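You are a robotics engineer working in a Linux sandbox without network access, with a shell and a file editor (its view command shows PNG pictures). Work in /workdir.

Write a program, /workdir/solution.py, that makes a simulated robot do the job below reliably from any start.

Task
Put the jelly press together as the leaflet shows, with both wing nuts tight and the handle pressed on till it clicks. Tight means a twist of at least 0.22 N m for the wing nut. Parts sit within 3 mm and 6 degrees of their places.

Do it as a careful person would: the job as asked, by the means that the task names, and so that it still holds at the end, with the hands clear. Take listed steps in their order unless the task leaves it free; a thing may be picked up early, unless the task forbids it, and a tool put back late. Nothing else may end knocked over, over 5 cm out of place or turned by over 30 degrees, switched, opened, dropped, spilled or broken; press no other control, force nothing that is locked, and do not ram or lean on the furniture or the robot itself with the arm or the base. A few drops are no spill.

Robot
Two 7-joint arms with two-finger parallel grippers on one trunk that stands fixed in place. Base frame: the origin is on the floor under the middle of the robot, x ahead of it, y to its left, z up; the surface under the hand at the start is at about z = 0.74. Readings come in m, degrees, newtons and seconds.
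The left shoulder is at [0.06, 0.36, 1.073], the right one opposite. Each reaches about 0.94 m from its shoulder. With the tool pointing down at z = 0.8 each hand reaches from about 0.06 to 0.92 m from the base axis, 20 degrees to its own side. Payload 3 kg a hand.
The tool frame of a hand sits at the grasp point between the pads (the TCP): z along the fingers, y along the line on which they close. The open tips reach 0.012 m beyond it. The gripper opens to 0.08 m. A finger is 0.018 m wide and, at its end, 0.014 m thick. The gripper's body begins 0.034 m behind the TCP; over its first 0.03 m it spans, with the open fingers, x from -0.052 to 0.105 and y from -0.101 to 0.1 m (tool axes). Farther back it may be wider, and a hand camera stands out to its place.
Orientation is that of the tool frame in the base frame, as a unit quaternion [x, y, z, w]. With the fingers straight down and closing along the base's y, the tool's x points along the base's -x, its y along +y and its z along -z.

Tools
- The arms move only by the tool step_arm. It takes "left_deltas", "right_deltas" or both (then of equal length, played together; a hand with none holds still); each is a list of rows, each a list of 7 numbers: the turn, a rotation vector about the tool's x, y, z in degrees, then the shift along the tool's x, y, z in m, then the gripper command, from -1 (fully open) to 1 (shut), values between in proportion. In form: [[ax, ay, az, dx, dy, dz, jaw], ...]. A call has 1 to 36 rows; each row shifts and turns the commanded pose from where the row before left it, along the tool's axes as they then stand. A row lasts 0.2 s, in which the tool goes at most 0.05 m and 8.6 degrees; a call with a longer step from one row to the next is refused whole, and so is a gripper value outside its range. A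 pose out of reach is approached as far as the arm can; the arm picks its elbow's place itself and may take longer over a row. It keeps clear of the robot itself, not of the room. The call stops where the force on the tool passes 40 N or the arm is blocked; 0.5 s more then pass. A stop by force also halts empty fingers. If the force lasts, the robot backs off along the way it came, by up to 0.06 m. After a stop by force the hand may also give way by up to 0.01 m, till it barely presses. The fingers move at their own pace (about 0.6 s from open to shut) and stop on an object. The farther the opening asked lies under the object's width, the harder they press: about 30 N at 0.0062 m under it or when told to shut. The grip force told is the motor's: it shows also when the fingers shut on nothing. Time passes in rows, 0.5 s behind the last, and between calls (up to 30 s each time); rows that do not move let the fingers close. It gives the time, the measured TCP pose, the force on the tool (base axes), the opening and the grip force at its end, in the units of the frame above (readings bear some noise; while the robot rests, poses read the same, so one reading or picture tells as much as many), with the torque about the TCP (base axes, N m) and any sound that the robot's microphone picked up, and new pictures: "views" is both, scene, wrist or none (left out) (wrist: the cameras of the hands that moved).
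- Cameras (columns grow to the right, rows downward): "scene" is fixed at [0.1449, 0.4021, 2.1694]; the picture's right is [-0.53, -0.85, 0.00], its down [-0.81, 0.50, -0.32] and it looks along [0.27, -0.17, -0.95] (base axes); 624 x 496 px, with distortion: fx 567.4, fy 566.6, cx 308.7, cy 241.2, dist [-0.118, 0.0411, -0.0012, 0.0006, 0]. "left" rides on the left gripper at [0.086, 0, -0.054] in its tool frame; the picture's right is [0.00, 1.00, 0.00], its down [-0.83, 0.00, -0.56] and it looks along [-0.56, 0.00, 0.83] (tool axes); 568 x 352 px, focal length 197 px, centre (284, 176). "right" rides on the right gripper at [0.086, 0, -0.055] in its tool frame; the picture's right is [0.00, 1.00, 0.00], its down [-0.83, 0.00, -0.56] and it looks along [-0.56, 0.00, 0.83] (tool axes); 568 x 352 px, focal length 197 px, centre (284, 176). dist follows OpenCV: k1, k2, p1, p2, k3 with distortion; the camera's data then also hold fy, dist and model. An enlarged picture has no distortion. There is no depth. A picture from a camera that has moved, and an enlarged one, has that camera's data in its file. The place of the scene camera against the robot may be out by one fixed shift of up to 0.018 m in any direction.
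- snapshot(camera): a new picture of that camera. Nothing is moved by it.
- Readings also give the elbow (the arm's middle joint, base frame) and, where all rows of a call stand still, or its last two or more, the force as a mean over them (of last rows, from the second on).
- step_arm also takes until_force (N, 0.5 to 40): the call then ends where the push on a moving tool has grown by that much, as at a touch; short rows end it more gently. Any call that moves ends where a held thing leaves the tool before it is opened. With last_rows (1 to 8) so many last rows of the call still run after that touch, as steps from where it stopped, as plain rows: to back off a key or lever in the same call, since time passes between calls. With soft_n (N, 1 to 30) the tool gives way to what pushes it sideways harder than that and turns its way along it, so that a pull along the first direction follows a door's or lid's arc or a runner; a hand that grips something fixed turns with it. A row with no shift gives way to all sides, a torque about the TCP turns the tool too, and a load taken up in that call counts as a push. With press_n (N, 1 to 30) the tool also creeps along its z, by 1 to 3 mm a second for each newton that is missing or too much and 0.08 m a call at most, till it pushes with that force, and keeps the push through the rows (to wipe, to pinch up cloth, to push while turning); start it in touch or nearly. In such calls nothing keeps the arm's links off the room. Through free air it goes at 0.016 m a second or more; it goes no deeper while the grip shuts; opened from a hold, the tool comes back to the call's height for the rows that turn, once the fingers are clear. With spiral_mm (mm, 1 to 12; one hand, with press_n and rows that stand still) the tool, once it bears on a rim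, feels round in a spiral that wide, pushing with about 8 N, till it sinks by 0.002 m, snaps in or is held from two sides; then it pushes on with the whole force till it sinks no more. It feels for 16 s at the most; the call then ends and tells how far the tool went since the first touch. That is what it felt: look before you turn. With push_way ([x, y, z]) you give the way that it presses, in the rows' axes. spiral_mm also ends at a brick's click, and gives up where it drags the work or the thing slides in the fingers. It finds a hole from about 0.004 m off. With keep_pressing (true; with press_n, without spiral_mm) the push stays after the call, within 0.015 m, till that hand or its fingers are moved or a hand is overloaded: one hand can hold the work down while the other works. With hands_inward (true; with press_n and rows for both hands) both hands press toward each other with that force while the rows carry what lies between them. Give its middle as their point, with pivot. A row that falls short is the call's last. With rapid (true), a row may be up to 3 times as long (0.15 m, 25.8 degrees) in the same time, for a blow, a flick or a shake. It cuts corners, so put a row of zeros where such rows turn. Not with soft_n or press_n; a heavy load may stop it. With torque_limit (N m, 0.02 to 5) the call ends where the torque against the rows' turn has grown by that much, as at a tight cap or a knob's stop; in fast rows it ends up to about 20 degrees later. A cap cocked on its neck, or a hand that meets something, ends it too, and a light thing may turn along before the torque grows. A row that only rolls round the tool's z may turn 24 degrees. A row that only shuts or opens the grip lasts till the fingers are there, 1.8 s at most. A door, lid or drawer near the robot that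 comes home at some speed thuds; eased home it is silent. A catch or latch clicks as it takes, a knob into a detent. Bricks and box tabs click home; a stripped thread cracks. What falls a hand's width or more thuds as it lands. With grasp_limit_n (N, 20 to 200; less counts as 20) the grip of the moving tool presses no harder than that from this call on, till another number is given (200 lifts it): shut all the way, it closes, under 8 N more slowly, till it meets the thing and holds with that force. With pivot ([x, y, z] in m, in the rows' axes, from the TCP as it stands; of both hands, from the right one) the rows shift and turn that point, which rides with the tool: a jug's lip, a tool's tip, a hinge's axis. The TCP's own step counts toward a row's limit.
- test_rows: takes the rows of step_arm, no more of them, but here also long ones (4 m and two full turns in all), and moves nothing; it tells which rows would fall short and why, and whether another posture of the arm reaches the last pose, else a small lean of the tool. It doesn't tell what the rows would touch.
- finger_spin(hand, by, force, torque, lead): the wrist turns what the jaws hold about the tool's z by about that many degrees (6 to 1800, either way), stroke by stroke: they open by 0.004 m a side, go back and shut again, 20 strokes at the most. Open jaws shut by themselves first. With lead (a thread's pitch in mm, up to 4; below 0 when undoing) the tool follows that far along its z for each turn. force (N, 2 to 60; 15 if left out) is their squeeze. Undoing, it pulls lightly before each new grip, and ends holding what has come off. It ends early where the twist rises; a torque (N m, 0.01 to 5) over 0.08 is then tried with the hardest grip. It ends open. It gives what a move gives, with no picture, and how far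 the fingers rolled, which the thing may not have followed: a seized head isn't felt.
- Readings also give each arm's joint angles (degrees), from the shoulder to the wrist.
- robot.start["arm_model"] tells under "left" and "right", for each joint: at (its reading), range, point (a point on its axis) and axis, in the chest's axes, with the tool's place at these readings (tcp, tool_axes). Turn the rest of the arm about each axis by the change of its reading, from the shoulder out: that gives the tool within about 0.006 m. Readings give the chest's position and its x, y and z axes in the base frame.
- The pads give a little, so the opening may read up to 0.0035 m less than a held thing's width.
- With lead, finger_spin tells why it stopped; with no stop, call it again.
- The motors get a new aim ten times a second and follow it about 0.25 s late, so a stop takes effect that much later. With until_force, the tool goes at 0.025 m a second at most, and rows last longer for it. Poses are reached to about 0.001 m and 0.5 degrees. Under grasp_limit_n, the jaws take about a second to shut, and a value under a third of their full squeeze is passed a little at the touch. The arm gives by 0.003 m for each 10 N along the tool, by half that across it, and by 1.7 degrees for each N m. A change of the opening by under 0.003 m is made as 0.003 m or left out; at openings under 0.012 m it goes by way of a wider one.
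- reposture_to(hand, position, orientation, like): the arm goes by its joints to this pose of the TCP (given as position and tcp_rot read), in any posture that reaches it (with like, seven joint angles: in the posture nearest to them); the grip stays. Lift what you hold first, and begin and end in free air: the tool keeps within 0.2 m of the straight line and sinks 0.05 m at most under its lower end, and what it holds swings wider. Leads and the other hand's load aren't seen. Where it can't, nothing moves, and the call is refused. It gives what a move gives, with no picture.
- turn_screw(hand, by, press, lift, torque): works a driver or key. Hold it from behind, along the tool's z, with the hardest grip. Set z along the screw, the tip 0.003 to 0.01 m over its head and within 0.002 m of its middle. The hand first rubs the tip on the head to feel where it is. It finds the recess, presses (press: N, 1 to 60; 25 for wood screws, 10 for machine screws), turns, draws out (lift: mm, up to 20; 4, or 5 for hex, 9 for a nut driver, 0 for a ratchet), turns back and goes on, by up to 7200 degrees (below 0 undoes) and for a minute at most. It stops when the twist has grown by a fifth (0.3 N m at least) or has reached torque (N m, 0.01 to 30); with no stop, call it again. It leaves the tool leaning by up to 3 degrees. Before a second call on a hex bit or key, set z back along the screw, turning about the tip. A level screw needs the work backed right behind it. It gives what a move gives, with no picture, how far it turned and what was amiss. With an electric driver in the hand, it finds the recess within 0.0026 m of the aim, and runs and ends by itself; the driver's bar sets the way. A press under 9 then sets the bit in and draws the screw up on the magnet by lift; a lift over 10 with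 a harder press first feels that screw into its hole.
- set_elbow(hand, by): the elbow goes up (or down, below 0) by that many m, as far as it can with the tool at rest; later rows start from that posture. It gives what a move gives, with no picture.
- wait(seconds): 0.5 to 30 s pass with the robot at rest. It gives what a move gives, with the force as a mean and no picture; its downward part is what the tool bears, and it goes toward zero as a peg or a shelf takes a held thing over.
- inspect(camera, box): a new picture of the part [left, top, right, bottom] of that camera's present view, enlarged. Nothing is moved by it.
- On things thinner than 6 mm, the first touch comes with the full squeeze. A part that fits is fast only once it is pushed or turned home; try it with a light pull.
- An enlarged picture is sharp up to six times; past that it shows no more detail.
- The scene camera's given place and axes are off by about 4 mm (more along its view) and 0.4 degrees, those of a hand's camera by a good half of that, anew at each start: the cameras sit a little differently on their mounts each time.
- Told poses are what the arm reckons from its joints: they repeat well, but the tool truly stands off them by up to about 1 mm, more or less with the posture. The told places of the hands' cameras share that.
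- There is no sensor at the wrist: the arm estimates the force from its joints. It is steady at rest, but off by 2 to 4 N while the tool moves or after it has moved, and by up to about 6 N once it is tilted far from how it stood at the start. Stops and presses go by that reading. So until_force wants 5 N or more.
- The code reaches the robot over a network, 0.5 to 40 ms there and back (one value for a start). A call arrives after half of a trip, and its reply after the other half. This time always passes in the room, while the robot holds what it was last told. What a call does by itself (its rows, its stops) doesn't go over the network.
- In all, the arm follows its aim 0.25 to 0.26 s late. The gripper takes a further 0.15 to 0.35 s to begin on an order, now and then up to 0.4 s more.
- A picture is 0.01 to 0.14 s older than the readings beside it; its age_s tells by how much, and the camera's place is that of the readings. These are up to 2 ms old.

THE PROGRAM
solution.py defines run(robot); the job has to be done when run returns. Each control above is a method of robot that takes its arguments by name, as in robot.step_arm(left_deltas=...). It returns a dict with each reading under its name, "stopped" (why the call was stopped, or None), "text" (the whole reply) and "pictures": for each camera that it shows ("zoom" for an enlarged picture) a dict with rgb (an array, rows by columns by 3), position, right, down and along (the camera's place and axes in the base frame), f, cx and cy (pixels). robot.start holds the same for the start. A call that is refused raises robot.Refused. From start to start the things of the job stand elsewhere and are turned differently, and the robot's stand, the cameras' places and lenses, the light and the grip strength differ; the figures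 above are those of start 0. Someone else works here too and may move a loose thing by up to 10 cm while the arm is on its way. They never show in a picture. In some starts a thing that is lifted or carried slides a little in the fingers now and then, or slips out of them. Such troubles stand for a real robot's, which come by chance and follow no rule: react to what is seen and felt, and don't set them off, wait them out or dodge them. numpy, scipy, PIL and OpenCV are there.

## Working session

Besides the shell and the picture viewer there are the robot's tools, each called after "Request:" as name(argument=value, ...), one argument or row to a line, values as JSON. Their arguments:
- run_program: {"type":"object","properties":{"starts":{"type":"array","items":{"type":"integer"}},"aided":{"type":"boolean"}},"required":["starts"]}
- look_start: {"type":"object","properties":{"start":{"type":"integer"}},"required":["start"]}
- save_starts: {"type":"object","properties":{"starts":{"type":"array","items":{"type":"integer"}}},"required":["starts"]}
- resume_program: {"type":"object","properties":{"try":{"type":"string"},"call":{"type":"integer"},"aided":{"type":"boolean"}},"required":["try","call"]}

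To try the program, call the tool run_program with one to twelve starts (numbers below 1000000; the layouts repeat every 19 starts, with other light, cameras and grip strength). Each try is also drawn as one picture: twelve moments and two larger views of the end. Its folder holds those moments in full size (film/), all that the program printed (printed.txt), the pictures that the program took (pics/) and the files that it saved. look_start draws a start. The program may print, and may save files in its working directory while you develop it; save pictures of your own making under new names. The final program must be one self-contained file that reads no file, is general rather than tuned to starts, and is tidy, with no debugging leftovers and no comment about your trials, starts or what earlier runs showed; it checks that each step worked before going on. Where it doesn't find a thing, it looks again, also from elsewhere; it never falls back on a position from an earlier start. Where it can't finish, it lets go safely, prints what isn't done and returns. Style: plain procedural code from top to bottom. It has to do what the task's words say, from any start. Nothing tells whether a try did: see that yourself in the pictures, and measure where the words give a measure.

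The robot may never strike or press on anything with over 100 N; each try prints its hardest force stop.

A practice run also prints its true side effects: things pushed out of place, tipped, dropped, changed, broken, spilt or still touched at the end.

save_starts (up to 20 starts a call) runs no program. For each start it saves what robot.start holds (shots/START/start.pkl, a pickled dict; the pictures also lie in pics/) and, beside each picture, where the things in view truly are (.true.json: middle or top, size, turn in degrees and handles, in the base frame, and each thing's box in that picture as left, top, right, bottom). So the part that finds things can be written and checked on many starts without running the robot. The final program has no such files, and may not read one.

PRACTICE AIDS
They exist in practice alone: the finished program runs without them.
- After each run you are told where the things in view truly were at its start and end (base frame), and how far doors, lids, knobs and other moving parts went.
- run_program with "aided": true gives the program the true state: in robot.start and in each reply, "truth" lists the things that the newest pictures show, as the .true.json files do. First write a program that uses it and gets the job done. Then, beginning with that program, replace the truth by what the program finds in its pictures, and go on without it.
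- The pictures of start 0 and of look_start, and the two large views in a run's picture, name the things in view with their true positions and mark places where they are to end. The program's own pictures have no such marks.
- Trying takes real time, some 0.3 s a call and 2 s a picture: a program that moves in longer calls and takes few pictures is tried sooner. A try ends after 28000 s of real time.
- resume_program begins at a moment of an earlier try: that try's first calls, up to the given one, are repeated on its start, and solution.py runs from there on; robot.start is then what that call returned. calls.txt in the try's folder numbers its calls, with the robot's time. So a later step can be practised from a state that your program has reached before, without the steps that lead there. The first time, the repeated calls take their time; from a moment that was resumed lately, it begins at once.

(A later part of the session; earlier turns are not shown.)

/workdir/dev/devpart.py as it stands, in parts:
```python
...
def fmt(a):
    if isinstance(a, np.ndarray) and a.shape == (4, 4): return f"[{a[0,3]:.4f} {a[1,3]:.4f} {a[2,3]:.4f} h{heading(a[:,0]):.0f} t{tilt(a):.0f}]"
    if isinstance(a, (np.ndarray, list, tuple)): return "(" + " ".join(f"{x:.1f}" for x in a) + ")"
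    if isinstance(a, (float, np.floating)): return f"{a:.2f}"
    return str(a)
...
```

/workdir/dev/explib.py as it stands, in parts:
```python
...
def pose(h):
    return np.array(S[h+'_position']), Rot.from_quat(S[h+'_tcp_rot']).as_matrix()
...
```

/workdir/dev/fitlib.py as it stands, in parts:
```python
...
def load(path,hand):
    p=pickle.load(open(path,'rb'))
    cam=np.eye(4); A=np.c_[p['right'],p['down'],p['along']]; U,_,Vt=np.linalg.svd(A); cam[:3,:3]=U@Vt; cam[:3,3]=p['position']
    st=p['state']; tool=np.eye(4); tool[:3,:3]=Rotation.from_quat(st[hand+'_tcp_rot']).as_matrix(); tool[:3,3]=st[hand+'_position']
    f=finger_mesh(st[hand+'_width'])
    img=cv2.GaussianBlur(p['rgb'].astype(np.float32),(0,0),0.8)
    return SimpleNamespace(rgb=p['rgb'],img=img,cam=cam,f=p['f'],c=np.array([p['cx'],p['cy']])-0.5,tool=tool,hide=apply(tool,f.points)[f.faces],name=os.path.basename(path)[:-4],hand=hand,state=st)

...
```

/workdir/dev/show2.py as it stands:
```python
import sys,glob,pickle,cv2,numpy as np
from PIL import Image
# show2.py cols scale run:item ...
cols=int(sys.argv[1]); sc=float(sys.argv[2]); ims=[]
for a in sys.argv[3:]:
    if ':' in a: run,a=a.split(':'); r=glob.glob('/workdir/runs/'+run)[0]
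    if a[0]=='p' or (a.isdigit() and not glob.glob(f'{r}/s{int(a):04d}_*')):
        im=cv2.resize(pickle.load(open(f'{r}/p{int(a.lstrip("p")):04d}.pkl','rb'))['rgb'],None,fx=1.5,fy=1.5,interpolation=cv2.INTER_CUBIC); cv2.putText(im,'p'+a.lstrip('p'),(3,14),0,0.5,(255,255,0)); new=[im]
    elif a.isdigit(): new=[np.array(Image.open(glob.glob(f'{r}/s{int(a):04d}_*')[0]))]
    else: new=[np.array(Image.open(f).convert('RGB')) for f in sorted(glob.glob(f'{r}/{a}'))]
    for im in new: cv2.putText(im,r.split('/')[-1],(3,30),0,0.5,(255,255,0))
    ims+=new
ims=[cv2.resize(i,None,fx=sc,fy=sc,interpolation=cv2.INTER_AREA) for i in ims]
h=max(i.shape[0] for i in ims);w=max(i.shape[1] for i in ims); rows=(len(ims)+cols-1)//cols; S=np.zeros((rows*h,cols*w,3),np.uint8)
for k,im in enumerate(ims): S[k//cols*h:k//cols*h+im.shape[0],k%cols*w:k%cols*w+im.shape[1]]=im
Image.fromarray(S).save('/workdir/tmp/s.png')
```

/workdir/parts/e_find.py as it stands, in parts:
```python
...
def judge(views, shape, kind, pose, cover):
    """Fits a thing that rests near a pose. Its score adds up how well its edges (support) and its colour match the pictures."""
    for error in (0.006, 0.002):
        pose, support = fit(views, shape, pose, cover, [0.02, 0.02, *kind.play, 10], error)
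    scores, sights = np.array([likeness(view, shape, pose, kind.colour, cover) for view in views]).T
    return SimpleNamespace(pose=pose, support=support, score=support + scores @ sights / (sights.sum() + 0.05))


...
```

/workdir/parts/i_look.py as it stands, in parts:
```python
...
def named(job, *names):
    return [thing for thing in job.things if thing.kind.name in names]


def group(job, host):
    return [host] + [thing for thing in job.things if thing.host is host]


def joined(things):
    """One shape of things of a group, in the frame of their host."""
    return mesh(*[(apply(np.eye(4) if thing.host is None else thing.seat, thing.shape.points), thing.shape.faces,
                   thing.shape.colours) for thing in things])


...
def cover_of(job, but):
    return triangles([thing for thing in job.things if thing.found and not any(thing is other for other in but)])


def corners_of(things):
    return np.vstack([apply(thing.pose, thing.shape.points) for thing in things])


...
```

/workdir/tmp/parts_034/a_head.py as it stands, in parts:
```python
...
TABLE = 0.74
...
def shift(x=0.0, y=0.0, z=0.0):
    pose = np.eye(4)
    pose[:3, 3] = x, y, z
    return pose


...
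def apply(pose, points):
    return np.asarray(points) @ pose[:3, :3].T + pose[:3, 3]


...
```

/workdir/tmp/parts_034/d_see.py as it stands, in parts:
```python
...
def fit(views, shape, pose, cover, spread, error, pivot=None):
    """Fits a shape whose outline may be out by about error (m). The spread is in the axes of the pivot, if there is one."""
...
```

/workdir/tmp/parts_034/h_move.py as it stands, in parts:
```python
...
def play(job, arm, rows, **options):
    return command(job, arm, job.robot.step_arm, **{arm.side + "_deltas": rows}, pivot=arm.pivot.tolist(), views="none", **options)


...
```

```bash
cd /workdir; grep -n -A3 "PLAN beam" runs/035_start109/log.txt | head -40; cat dev/lib.py; cat dev/t25.py dev/t26.py; cat dev/devpart.py
```

```text
181: 291 PLAN beam 6.52 right 28.00 2.27 True [0.5717 -0.4015 0.7589 h135 t138]
182- 298 look_at beam 1.57 0.92 (1.5 -1.3 -2.4 0.6 -0.0 1.8)
183: 298 PLAN beam 6.53 right 28.00 2.27 True [0.5713 -0.3987 0.7616 h137 t137]
184- 303 look_at beam 1.52 0.90 (0.2 -0.0 -0.1 1.1 -0.1 0.0)
185: 303 PLAN beam 6.56 right 28.00 2.27 True [0.5714 -0.3984 0.7611 h137 t136]
186- 308 look_at beam 1.51 0.89 (-0.4 0.0 -0.2 -0.6 0.0 0.1)
187: 308 PLAN beam 6.55 right 28.00 2.27 True [0.5710 -0.3985 0.7615 h137 t137]
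188- 313 look_at beam 1.54 0.93 (0.1 0.4 0.1 -0.2 -0.0 -0.1)
189: 313 PLAN beam 6.54 right 28.00 2.27 True [0.5710 -0.3986 0.7614 h137 t137]
190- 318 look_at beam 1.51 0.88 (0.1 -0.4 0.4 -0.0 0.1 0.1)
191: 318 PLAN beam 6.54 right 28.00 2.27 True [0.5715 -0.3987 0.7617 h137 t137]
192- 323 look_at beam 1.51 0.90 (0.1 -0.3 -0.2 0.5 -0.1 -0.1)
193: 323 PLAN beam 6.55 right 28.00 2.27 True [0.5715 -0.3985 0.7612 h137 t136]
194- 328 look_at beam 1.50 0.88 (-0.1 0.1 -0.1 -0.6 0.0 0.1)
195: 328 PLAN beam 6.54 right 28.00 2.27 True [0.5713 -0.3985 0.7617 h137 t137]
196- 333 look_at beam 1.50 0.89 (-0.3 0.0 0.2 -0.0 -0.0 -0.0)
197: 333 PLAN beam 6.54 right 28.00 2.27 True [0.5712 -0.3988 0.7616 h137 t137]
198- 338 look_at beam 1.50 0.89 (0.3 -0.1 -0.1 0.0 -0.0 -0.1)
199: 338 PLAN beam 6.54 right 28.00 2.27 True [0.5715 -0.3986 0.7615 h137 t137]
200- 343 look_at beam 1.55 0.92 (-0.2 0.1 -0.1 0.4 0.0 0.0)
201: 343 PLAN beam 6.55 right 28.00 2.27 True [0.5713 -0.3986 0.7613 h137 t136]
202- 348 look_at beam 1.53 0.91 (0.1 0.1 0.1 -0.1 -0.0 -0.1)
203: 348 PLAN beam 6.55 right 28.00 2.27 True [0.5714 -0.3986 0.7612 h137 t137]
204- 353 look_at beam 1.55 0.93 (-0.1 -0.1 -0.1 -0.1 -0.0 0.1)
205: 353 PLAN beam 6.54 right 28.00 2.27 True [0.5713 -0.3986 0.7614 h137 t137]
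206- 358 look_at beam 1.55 0.93 (-0.1 0.1 0.1 0.1 0.1 0.1)
207: 358 PLAN beam 6.55 right 28.00 2.27 True [0.5713 -0.3987 0.7614 h137 t137]
208- 363 look_at beam 1.52 0.90 (0.2 -0.1 0.1 -0.4 -0.0 -0.0)
209: 363 PLAN beam 6.54 right 28.00 2.27 True [0.5715 -0.3986 0.7616 h137 t137]
210- 368 look_at beam 1.52 0.90 (0.1 -0.0 0.1 0.4 -0.0 -0.0)
211: 368 PLAN beam 6.55 right 28.00 2.27 True [0.5716 -0.3987 0.7613 h137 t137]
212- 373 look_at beam 1.53 0.93 (-0.4 -0.0 -0.6 0.1 0.0 0.0)
213: 373 PLAN beam 6.55 right 28.00 2.27 True [0.5709 -0.3985 0.7613 h137 t136]
214- 378 look_at beam 1.50 0.87 (0.5 0.1 0.0 -0.3 -0.0 0.0)
215: 378 PLAN beam 6.54 right 28.00 2.27 True [0.5713 -0.3982 0.7615 h137 t137]
216- 383 look_at beam 1.51 0.90 (-0.3 0.2 0.3 0.0 0.0 0.1)
217: 383 PLAN beam 6.55 right 28.00 2.27 True [0.5712 -0.3986 0.7616 h137 t137]
218- 388 look_at beam 1.53 0.90 (0.1 -0.3 -0.2 0.1 0.0 -0.1)
219: 388 PLAN beam 6.55 right 28.00 2.27 True [0.5712 -0.3984 0.7613 h137 t137]
220- 393 look_at beam 1.52 0.91 (-0.2 0.2 0.1 -0.5 -0.0 -0.1)
import pickle,glob,os,json,time,sys
for f in sorted(glob.glob('/workdir/parts/[a-z]_*.py')): exec(compile(open(f).read(),f,'exec'))
from PIL import Image
def state_tool(st,hand): return frame(st[hand+'_position'],Rotation.from_quat(st[hand+'_tcp_rot']).as_matrix())
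def load(path,hand=None,mount=np.eye(4)):
    p=pickle.load(open(path,'rb')); hand=hand or ('left' if 'left' in os.path.basename(path) else 'right')
    st=p['state']; v=make_view(p,mount,state_tool(st,hand),st[hand+'_width']); v.name=path.split('/')[-2][4:]+'/'+os.path.basename(path)[:-4]; v.truth=p.get('truth'); v.side=hand; v.tool=state_tool(st,hand)
    return v
def draw(v,items,scale=1,cover=np.zeros((0,3,3)),text=''):
    im=cv2.resize(v.rgb,None,fx=scale,fy=scale,interpolation=cv2.INTER_CUBIC)
    for shape,pose in items:
        p=project(v,edge_points(v,shape,pose,cover,3/scale)[0])[0]
        p=np.round((p+.5)*scale-.5).astype(int); im[p[:,1],p[:,0]]=(255,0,255)
    cv2.putText(im,getattr(v,'name','')+' '+text,(3,12),0,0.4,(255,0,255)); return im
def sheet(ims,cols=3,out='/workdir/tmp/s.png'):
    h=max(i.shape[0] for i in ims);w=max(i.shape[1] for i in ims); rows=(len(ims)+cols-1)//cols; S=np.zeros((rows*h,cols*w,3),np.uint8)
    for k,im in enumerate(ims): S[k//cols*h:k//cols*h+im.shape[0],k%cols*w:k%cols*w+im.shape[1]]=im
    Image.fromarray(S).save(out)
def truths(start):
    T={}
    for c in ['scene','left','right']:
        for t in json.load(open(f'/workdir/shots/{start%19}/pics/000_{c}.true.json'))['things']: T[(t['name'],tuple(t['centre']))]=t
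    return list(T.values())
def loadp(path):
    """a picture saved by the dev run, with the things as the program then believed them"""
    p=pickle.load(open(path,'rb')); st=p['state']; h=p['side']
    T=state_tool(st,h)@shift(*p.get('pivot',(0,0,0)))
    v=make_view(p,p['mount'],T,st[h+'_width']); v.name=path.split('/')[-2]+'/'+os.path.basename(path)[:-4]; v.tool=T; v.white=p['white']
    job=SimpleNamespace(things=make_things(),arms=[])
    for t,(n,pose,found,host,seat,held) in zip(job.things,p['things']):
        t.pose,t.found,t.seat,t.held=pose,found,seat,held; t.host=named(job,host)[0] if host else None
    if v.white is not None: v.odds=colour_odds(v,v.white)
    return v,job
PAL={"table":(200,200,200),"green":(0,160,0),"grey":(90,90,140),"paper":(255,255,255),"blue":(0,0,255),"wood":(255,170,60),"black":(60,60,60),"brown":(140,60,0),"brass":(255,255,0),"red":(255,0,0)}
def oddsim(v): return sum(v.odds[k][...,None]*np.array(c) for k,c in PAL.items()).astype(np.uint8)
def loadc(path):
    S=pickle.load(open(path,'rb')); job=begin(SimpleNamespace(Refused=KeyError,start=S['start'])); job.outline=S['outline']; job.now.update(S['now'])
    for t,d in zip(job.things,S['things']): t.__dict__.update(d); t.host=None if d['host'] is None else job.things[d['host']]
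    for a,d in zip(job.arms,S['arms']):
        a.__dict__.update(d)
        if a.load is not None: a.load=job.things[a.load]; a.grasp=a.grasp if hasattr(a.grasp,'pose') else a.load.kind.grasps[a.grasp or 0]
    return job
def fmt(a):
    return f"[{a[0,3]:.4f} {a[1,3]:.4f} {a[2,3]:.4f} h{heading(a[:,0]):.0f} t{tilt(a):.0f}]"
def topview(job,text='',tools=()):
    cov=triangles([t for t in job.things if t.pose is not None]); col=np.concatenate([t.shape.colours for t in job.things if t.pose is not None])
    im=np.full((480,760,3),200,np.uint8); px=lambda p:np.stack([380-p[...,1]*500,560-p[...,0]*500],-1)
    cv2.polylines(im,[px(job.outline).astype(np.int32)],True,(0,0,0))
    for k in np.argsort(cov[...,2].max(1)): cv2.fillConvexPoly(im,np.round(px(cov[k])*16).astype(np.int32),PAL.get(col[k],(120,120,120)),cv2.LINE_8,4)
    for T in tools:
        for p in px(apply(T,BODY)).astype(int): cv2.circle(im,tuple(p.tolist()),0,(255,0,255))
    for s in(1,-1): cv2.circle(im,tuple(px(np.array([0.06,0.36*s])).astype(int).tolist()),int(0.79*500),(90,90,90))
    cv2.putText(im,text,(3,14),0,0.5,(0,0,0)); return im
def why(job,t,P=None):
    maps=height_maps(job,t); k=t.kind; P=t.pose if P is None else P
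    print(k.name,fmt(P))
    for g in k.grasps:
      for tw in k.twins[:8]:
        T=(P@tw@g.pose)[None]
        if T[0,2,2]>0.1 or abs(T[0,2,1])>.45: continue
        f=headroom(maps[2],carried(T,finger_points(g.opening)))[0]; b=headroom(maps[4],carried(T,BODY))[0]
        H=T.copy(); H[0,2,3]=max(1.02,T[0,2,3]+k.fit[2]+.025) if T[0,2,3]>.81 else .92
        ik=[]
        for arm in job.arms: q,ok=solve(arm,T); ik.append(f"{arm.side[0]}{int(ok[0])}{int(solve(arm,H,q)[1][0])}{int(arm_room(maps,arm,q)[0]>0)}")
        if f>-0.005: print(f'   w{g.width*1e3:.0f} lean {180-tilt(T[0]):.0f} cam{heading(T[0,:,0]):.0f} z{T[0,2,0]:.1f} f{f*1e3:.0f} b{b*1e3:.0f}',*ik)
def at_call(r,c):
    return loadc([x for x in sorted(glob.glob(f'/workdir/runs/{r}/c0*.pkl')) if int(x[-8:-4])<=c][-1])
def layout(s):
    job=begin(SimpleNamespace(Refused=KeyError,start=pickle.load(open(f'/workdir/shots/{s}/start.pkl','rb'))))
    job.outline,P=pickle.load(open(f'/workdir/tmp/lay{s}.pkl','rb'))
    for t,(p,f) in zip(job.things,P): t.pose,t.found=p,f
    return job
def build_up(job,n):
    for name,place in leaflet_steps(job)[:n]:
        t=[t for t in named(job,name) if t.host is not place.host][0]; t.host,t.seat=place.host,place.seat; t.pose=pose_of(place)
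from t16 import *
import sys
for s in map(int,sys.argv[1:]):
    job=layout(s)
    for k,(name,place) in enumerate(leaflet_steps(job)):
        loose=[t for t in named(job,name) if t.host is not place.host]
        if name=='stave' and k not in (2,9): t=loose[0]
        else:
            t=min(loose[:3],key=lambda t:plan(job,t,place).cost) if len(loose)>1 else loose[0]
            chainplan(job,t,place,f'L{s}')
        t.host,t.seat=place.host,place.seat; t.pose=pose_of(place)
    sys.stdout.flush()
from lib import *
import sys
LOG=[]
def say(*a): LOG.append(a)
import lib; lib.say=say
np.set_printoptions(precision=2,suppress=True)
for r in sys.argv[1:]:
    F=sorted(glob.glob(f'{r}/p0*.pkl'))[:6]; V=[loadp(F[k])[0] for k in (1,2,4,5)]
    for k in (0,2):
        w=table_colour(V[k])
        for v in V[k:k+2]: v.odds=colour_odds(v,w)
    job=SimpleNamespace(things=make_things(),arms=[])
    job.outline=cv2.convexHull(np.float32(np.vstack([table_outline(v) for v in V])))[:,0]
    old=loadc(sorted(glob.glob(f'{r}/c0*.pkl'))[0]); out=[]
    for t in [t for t in job.things if t.host is None]:
        m=search(V,joined(group(job,t)),t.kind,cover_of(job,[]),job.outline,hunches(job,V,t))
        d=min([apart(m.pose,o.pose)[0] for o in named(old,t.kind.name) if o.pose is not None]+[9]) if m.pose is not None else 9
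        out.append(f"{t.kind.name[:4]} {m.score:.2f}{'' if d<0.006 else '!%.0f'%(d*1000)}")
        if m.score>(SURE if t.kind.grasps else .8): note(job,t,m.pose)
    print(r[-11:],job.outline.min(0),job.outline.max(0)[1:],'%.2f'%cv2.contourArea(job.outline),*out,flush=True)


# ---- development only
import pickle, time
COUNT = SimpleNamespace(calls=0, pics=0, sketches=0, t0=time.process_time())
def fmt(a):
    if isinstance(a, np.ndarray) and a.shape == (4, 4): return f"[{a[0,3]:.4f} {a[1,3]:.4f} {a[2,3]:.4f} h{heading(a[:,0]):.0f} t{tilt(a):.0f}]"
    if isinstance(a, (np.ndarray, list, tuple)): return "(" + " ".join(f"{x:.1f}" for x in a) + ")"
    if isinstance(a, (float, np.floating)): return f"{a:.2f}"
    return str(a)
def say(*a):
    open("log.txt", "a").write(f"{COUNT.calls:4d} " + " ".join(fmt(x) for x in a) + "\n")
def delta(a, b):
    t = to_twist(inverse(a) @ b)
    return np.r_[t[:3] * 1000, t[3:]]
def trace(job, arm, control, arguments):
    COUNT.calls += 1
    n = job.now; s = arm.side
    extra = {k: v for k, v in arguments.items() if k in ("until_force", "press_n", "torque_limit", "spiral_mm", "soft_n")}
    rows = arguments.get(s + "_deltas")
    open("trace.txt", "a").write(f"{COUNT.calls:4d} t{n['clock']:.0f} {s} {len(rows) if rows else 'swing'} {extra or ''} {fmt(tool_pose(job, arm))} w{n[s+'_width']*1000:.1f} g{n[s+'_grip_force']} F{fmt(n[s+'_contact_force'])} T{n[s+'_torque']} q{[round(x) for x in n[s+'_joint angles']]} {n['stopped'] or ''}\n")
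    open("texts.txt", "a").write(f"{COUNT.calls:4d} {n['text']}\n")
    if n["stopped"] and "as much as was asked" not in n["stopped"]: say("  STOP", n["stopped"][:110])
    for l in n["text"].splitlines():
        if l.startswith("heard"): say("  HEARD", l)
def keep(job, arm, picture, view):
    COUNT.calls += 1; COUNT.pics += 1
    view.number = COUNT.calls
    p = dict(picture); p["state"] = {k: v for k, v in job.now.items() if k not in ("text", "arm_model", "pictures", "truth")}
    p["side"], p["mount"], p["white"], p["pivot"] = arm.side, arm.mount, arm.white, arm.pivot
    p["things"] = [(t.kind.name, t.pose, t.found, t.host and t.host.kind.name, t.seat, t is arm.load) for t in job.things]
    pickle.dump(p, open(f"p{COUNT.calls:04d}.pkl", "wb"))
def sketch(job, views, name):
    from PIL import Image
    for v in views:
        im = cv2.resize(v.rgb, None, fx=1.5, fy=1.5, interpolation=cv2.INTER_CUBIC)
        for t in job.things:
            if t.found and in_picture(v, project(v, apply(t.pose, t.shape.points))[0]).any():
                p = project(v, edge_points(v, t.shape, t.pose, cover_of(job, [t]), 3)[0])[0]
                p = np.round((p + .5) * 1.5 - .5).astype(int); im[p[:, 1], p[:, 0]] = (255, 0, 255)
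        cv2.putText(im, f"{v.number} {name}", (3, 14), 0, 0.5, (255, 255, 0))
        Image.fromarray(im).save(f"s{v.number:04d}_{name}.jpg", quality=92)
def checkpoint(job):
    if not hasattr(COUNT, "start"):
        COUNT.start = {k: v for k, v in job.robot.start.items() if k != "truth"}
        COUNT.start["pictures"] = {c: dict(p, rgb=np.zeros_like(p["rgb"])) for c, p in COUNT.start["pictures"].items()}
    index = lambda items, x: next((k for k, y in enumerate(items) if y is x), None)
    S = dict(start=COUNT.start, outline=job.outline, now={k: v for k, v in job.now.items() if k not in ("arm_model", "pictures", "truth")},
             things=[dict({k: v for k, v in t.__dict__.items() if k not in ("kind", "shape", "grasps")}, host=index(job.things, t.host)) for t in job.things],
             arms=[dict(mount=a.mount, pivot=a.pivot, white=a.white, calibrated=a.calibrated, jaw=a.jaw, grip=a.grip, load=index(job.things, a.load), grasp=a.grasp,
                        origin=a.origin and (a.origin[0], index(job.things, a.origin[1]))) for a in job.arms])
    pickle.dump(S, open(f"c{COUNT.calls:04d}.pkl", "wb"))
```

```bash
cd /workdir/dev; cat > t30.py <<'E'
from lib import *
np.set_printoptions(precision=1,suppress=True)
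for r,c in (('035_start109',298),('035_start109',303),('035_start109',328)):
    v,job=loadp(f'../runs/{r}/p{c:04d}.pkl')
    b,=named(job,'beam'); cover=cover_of(job,[b])
    print(c,'prior',fmt(b.pose),'low',(corners_of([b])[:,2].min()-TABLE)*1e3, 'eye',v.eye*1000)
    m=judge([v],b.shape,b.kind,b.pose,cover)
    low=apply(m.pose,b.shape.points)[:,2].min()-TABLE
    print(' fit',fmt(m.pose),m.support,low*1e3, m.pose[2,:3]*57.3)
    ray=v.eye-m.pose[:3,3]
    P=shift(*ray*(-low/ray[2]))@m.pose
    for e in (0.002,0.002):
        P,s=fit([v],b.shape,P,cover,[0.02,0.02,0.0005,5,5,10],e)
        print('  again',fmt(P),s,(apply(P,b.shape.points)[:,2].min()-TABLE)*1e3,P[2,:3]*57.3)
E
python t30.py; grep -i beam ../runs/035_start109/printed.txt | head -3; ls ../runs/035_start109 | grep -v "^[psc]0"; python - <<'E'
import json
for c in ['scene']:
    for t in json.load(open(f'/workdir/shots/14/pics/000_{c}.true.json'))['things']:
        if 'beam' in t['name']: print(t)
E
```

```text
298 prior [0.5506 -0.3783 0.7540 h42 t87] low -3.32175468340723 eye [ 548.2 -381.5  931.8]
 fit [0.5502 -0.3755 0.7526 h42 t88] 0.9201520912547528 -7.7009851544704855 [ 4.4 57.1  2.4]
  again [0.5492 -0.3748 0.7597 h42 t91] 0.881638846737481 -0.2687544290025379 [ 4.  57.1 -1.4]
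  again [0.5492 -0.3748 0.7593 h42 t91] 0.8893939393939394 -0.3654684872229641 [ 3.8 57.2 -1.5]
303 prior [0.5502 -0.3755 0.7526 h42 t88] low -7.7009851544704855 eye [ 548.  -381.8  934.3]
 fit [0.5503 -0.3753 0.7526 h42 t89] 0.9034090909090909 -7.790178697627104 [ 4.5 57.1  1.3]
  again [0.5495 -0.3747 0.7598 h42 t91] 0.8923766816143498 -0.2883485222289206 [ 4.  57.1 -1.5]
  again [0.5494 -0.3747 0.7593 h42 t92] 0.9 -0.45021662232513915 [ 3.8 57.2 -1.6]
328 prior [0.5504 -0.3753 0.7524 h42 t88] low -7.968238028680186 eye [ 548.3 -382.2  934.5]
 fit [0.5502 -0.3754 0.7525 h42 t88] 0.8796992481203008 -7.973310846214554 [ 4.5 57.1  2.1]
  again [0.5492 -0.3747 0.7601 h42 t92] 0.8991097922848664 -0.5401550581543013 [ 4.3 57.1 -1.7]
  again [0.5492 -0.3746 0.7597 h42 t92] 0.8905325443786982 -0.5373654841053233 [ 4.1 57.1 -1.8]
Not done: beam, nut, nut, handle
calls.txt
film
film.png
log.txt
pics
printed.txt
solution.py
texts.txt
trace.txt
{'name': 'cross beam', 'centre': [0.565, -0.393, 0.757], 'size': [0.216, 0.034, 0.083], 'yaw': 42.0, 'tilt': 90, 'foot_top_z': [0.735, 0.779], 'box': [432, 321, 450, 360]}
```

```bash
cd /workdir; python dev/show2.py 2 1 035_start109:298 328; grep -n "search beam\|mount" runs/035_start109/log.txt | head
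```

```text
1:   7 left mount (0.7 1.5 1.2) 1.00
2:  15 right mount (1.2 -4.0 -4.3) 1.00
7:  18 search beam 1.62 0.97 [0.5506 -0.3783 0.7540 h42 t87]
```

View /workdir/tmp/s.png

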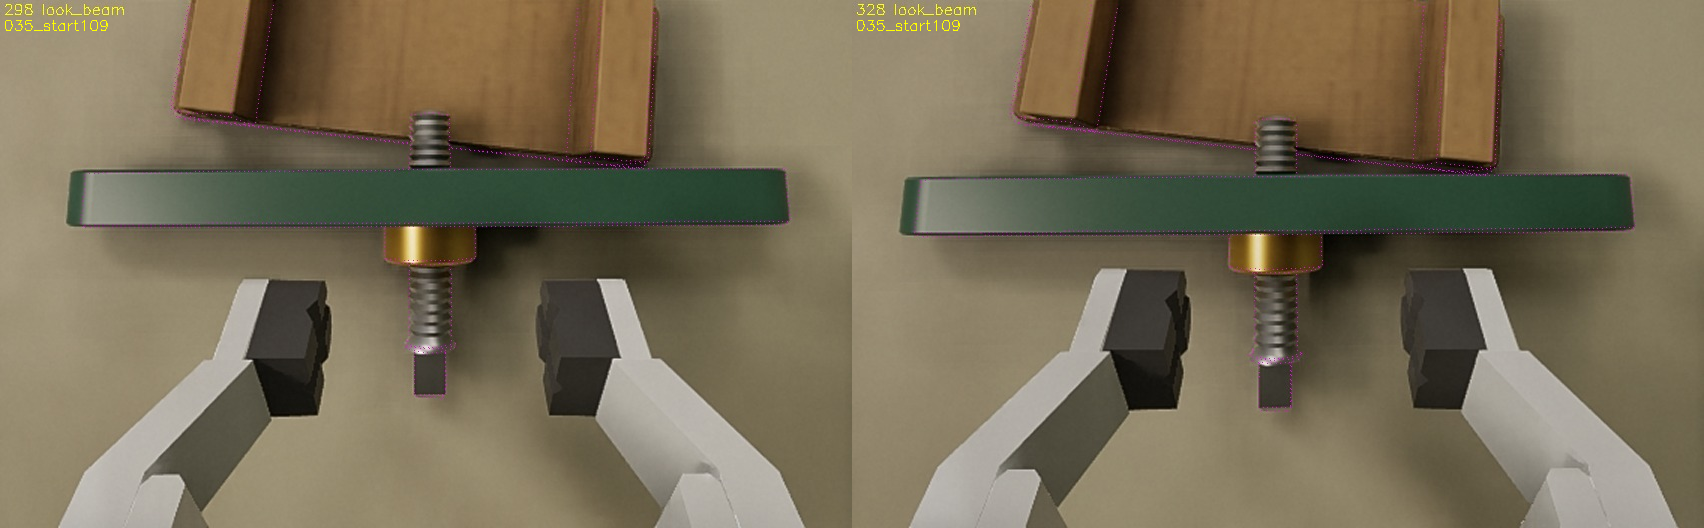

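```bash
cd /workdir/dev; cat > t31.py <<'E'
from lib import *
import re,sys
np.set_printoptions(precision=1,suppress=True)
for r in sys.argv[1:]:
    L=open(f'{r}/log.txt').read().splitlines()
    print(r,[l[5:] for l in L if 'mount' in l])
    seen=set()
    for l in L:
        m=re.match(r'\s*(\d+) look_at (pan|hoop|beam|stave|cup|ram|handle)',l)
        if not m or m[2] in seen: continue
        seen.add(m[2])
        v,job=loadp(f'{r}/p{int(m[1]):04d}.pkl'); side=pickle.load(open(f'{r}/p{int(m[1]):04d}.pkl','rb'))['side']
        t=named(job,'rack' if m[2]=='stave' else m[2])[0]; G=group(job,t); shape=joined(G); cover=cover_of(job,G)
        P=judge([v],shape,t.kind,t.pose,cover).pose
        for e in (0.003,0.002):
            Q,s=fit([v],shape,P,cover,[0.02,0.02,0.01,*t.kind.play[1:],10],e)
        print('   ',side,m[2],f'{s:.2f} z {Q[2,3]*1e3:.1f} low {(apply(Q,shape.points)[:,2].min()-TABLE)*1e3:.1f} dist {np.linalg.norm(v.eye-Q[:3,3])*1e3:.0f}', Q[2,:3]*57.3 if m[2]=='beam' else '')
E
python t31.py ../runs/035_start109 ../runs/035_start98 ../runs/035_start99 ../runs/035_start101 ../runs/035_start105 ../runs/035_start106 ../runs/035_start113 ../runs/035_start95 ../runs/035_start111 ../runs/035_start112
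```

```text
../runs/035_start109 ['left mount (0.7 1.5 1.2) 1.00', 'right mount (1.2 -4.0 -4.3) 1.00']
    right cup 0.95 z 738.9 low -1.2 dist 202 
    left pan 0.93 z 738.8 low -1.3 dist 224 
    left stave 0.91 z 738.0 low -2.2 dist 274 
    left hoop 0.85 z 738.1 low -2.1 dist 179 
    left ram 0.91 z 739.8 low -0.6 dist 231 
    right beam 0.92 z 752.6 low -7.7 dist 179 [ 4.4 57.1  2.4]
../runs/035_start98 ['left mount (0.4 -0.9 3.0) 1.00', 'right mount (-0.5 0.1 2.4) 1.00']
    right cup 0.95 z 738.9 low -1.2 dist 183 
    left pan 0.84 z 738.7 low -1.4 dist 219 
    right stave 0.93 z 739.0 low -1.1 dist 276 
    right hoop 0.91 z 738.8 low -1.3 dist 177 
    left ram 0.92 z 740.1 low -0.3 dist 228 
    right beam 0.92 z 757.7 low -0.3 dist 207 [ 0.   0.2 57.3]
    right handle 0.92 z 738.8 low -1.2 dist 180 
../runs/035_start99 ['left mount (0.8 -1.1 1.0) 1.00', 'right mount (-0.1 2.0 -1.5) 1.00', '  STOP stopped in row 7 (right hand): the torque grew by the amount asked; the commanded pose is now the measured one']
    left cup 0.94 z 738.5 low -1.6 dist 197 
    left pan 0.81 z 739.6 low -0.6 dist 224 
    right stave 0.91 z 739.2 low -1.3 dist 279 
    right hoop 0.86 z 739.1 low -1.1 dist 179 
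    left ram 0.87 z 740.2 low -0.3 dist 229 
    right beam 0.87 z 755.6 low -1.4 dist 148 [-2.  57.3  0.2]
    right handle 0.90 z 738.4 low -1.6 dist 158 
../runs/035_start101 ['left mount (1.7 1.5 -3.7) 1.00', 'right mount (-0.8 0.8 0.5) 0.94', '  STOP stopped in row 4 (left hand): the torque grew by the amount asked; the commanded pose is now the measured one', '  STOP stopped in row 2 (left hand): the torque grew by the amount asked; the commanded pose is now the measured one', '  STOP stopped in row 8 (right hand): the torque grew by the amount asked; the commanded pose is now the measured one']
    right cup 0.93 z 738.3 low -1.7 dist 185 
    left pan 0.89 z 738.4 low -1.9 dist 226 
    right stave 0.85 z 738.8 low -1.6 dist 264 
    left hoop 0.85 z 738.5 low -2.0 dist 184 
    left ram 0.90 z 740.4 low 0.1 dist 236 
    right beam 0.95 z 763.3 low 0.1 dist 185 [-12.3  -0.9  56. ]
    right handle 0.81 z 738.3 low -1.7 dist 190 
../runs/035_start105 ['left mount (-1.4 1.3 3.0) 1.00', 'right mount (1.6 0.8 0.4) 1.00', '  STOP stopped in row 4 (right hand): the torque grew by the amount asked; the commanded pose is now the measured one']
    left cup 0.97 z 739.5 low -0.6 dist 204 
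    left pan 0.88 z 739.4 low -0.8 dist 216 
    right stave 0.89 z 739.6 low -0.8 dist 263 
    right hoop 0.85 z 739.0 low -1.3 dist 190 
    left ram 0.90 z 739.9 low -0.6 dist 227 
    right beam 0.87 z 756.5 low -1.1 dist 170 [-2.8 57.2  0.3]
    right handle 0.93 z 739.4 low -0.6 dist 168 
../runs/035_start106 ['left mount (0.5 -3.2 -3.0) 1.00', 'right mount (0.4 3.1 5.8) 1.00', '  STOP stopped in row 10 (right hand): the torque grew by the amount asked; the commanded pose is now the measured on', '  STOP stopped in row 9 (right hand): the torque grew by the amount asked; the commanded pose is now the measured one']
    left cup 0.95 z 739.1 low -1.0 dist 199 
    left pan 0.87 z 739.7 low -0.5 dist 225 
    left stave 0.92 z 739.4 low -0.8 dist 276 
    left hoop 0.78 z 738.7 low -1.4 dist 180 
    left ram 0.88 z 740.6 low 0.2 dist 249 
    right beam 0.97 z 756.5 low -1.5 dist 153 [ 3.  57.2 -0.4]
    left handle 0.92 z 738.6 low -1.4 dist 193 
../runs/035_start113 ['left mount (-0.9 2.1 -0.1) 1.00', 'right mount (2.6 -1.6 -2.9) 1.00', '  STOP stopped in row 9 (right hand): the torque grew by the amount asked; the commanded pose is now the measured one', '  STOP stopped in row 9 (right hand): the torque grew by the amount asked; the commanded pose is now the measured one']
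    left cup 0.93 z 739.0 low -1.1 dist 185 
    left pan 0.89 z 739.1 low -1.2 dist 221 
    right stave 0.88 z 739.4 low -0.8 dist 268 
    right hoop 0.85 z 738.3 low -1.8 dist 180 
    left ram 0.86 z 740.2 low -0.3 dist 233 
    right beam 0.92 z 757.1 low -0.9 dist 217 [ 0.1 -0.1 57.3]
    left handle 0.86 z 737.2 low -2.9 dist 200 
../runs/035_start95 ['left mount (-1.1 -0.0 -4.8) 1.00', 'right mount (0.7 -0.0 -2.5) 0.97', '  STOP stopped in row 7 (left hand): the torque grew by the amount asked; the commanded pose is now the measured one']
    left cup 0.95 z 739.0 low -1.1 dist 188 
    left pan 0.89 z 739.6 low -0.5 dist 223 
    left stave 0.92 z 739.3 low -1.1 dist 279 
    left hoop 0.86 z 739.7 low -0.5 dist 182 
    left ram 0.88 z 740.8 low 0.5 dist 235 
    right beam 0.88 z 769.4 low 11.3 dist 240 [-0.  -0.4 57.3]
    right handle 0.88 z 739.1 low -0.9 dist 194 
../runs/035_start111 ['left mount (-1.5 -2.2 3.4) 1.00', 'right mount (-0.9 0.1 0.8) 1.00', '  STOP stopped in row 4 (left hand): the torque grew by the amount asked; the commanded pose is now the measured one', '  STOP stopped in row 9 (right hand): the torque grew by the amount asked; the commanded pose is now the measured one']
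    left cup 0.96 z 738.6 low -1.5 dist 193 
    left pan 0.85 z 739.5 low -0.9 dist 216 
    right stave 0.85 z 738.5 low -1.8 dist 264 
    right hoop 0.88 z 738.6 low -1.5 dist 189 
    right ram 0.86 z 739.9 low -0.6 dist 232 
    right beam 0.92 z 769.4 low 11.4 dist 207 [ 0.  -0.3 57.3]
    right handle 0.93 z 738.0 low -2.0 dist 167 
../runs/035_start112 ['left mount (-1.1 2.0 2.5) 1.00', 'right mount (1.0 -0.8 -0.9) 1.00', '  STOP stopped in row 10 (right hand): the torque grew by the amount asked; the commanded pose is now the measured on', '  STOP stopped in row 5 (right hand): the torque grew by the amount asked; the commanded pose is now the measured one']
    left cup 0.99 z 738.7 low -1.4 dist 205 
    right pan 0.81 z 739.8 low -0.4 dist 221 
    right stave 0.89 z 739.3 low -1.0 dist 280 
    right hoop 0.84 z 738.9 low -1.2 dist 193 
    left ram 0.92 z 740.8 low 0.4 dist 229 
    right beam 0.91 z 756.9 low -0.3 dist 177 [ 2.3 57.2 -1.1]
    right handle 0.92 z 738.8 low -1.2 dist 171 
```

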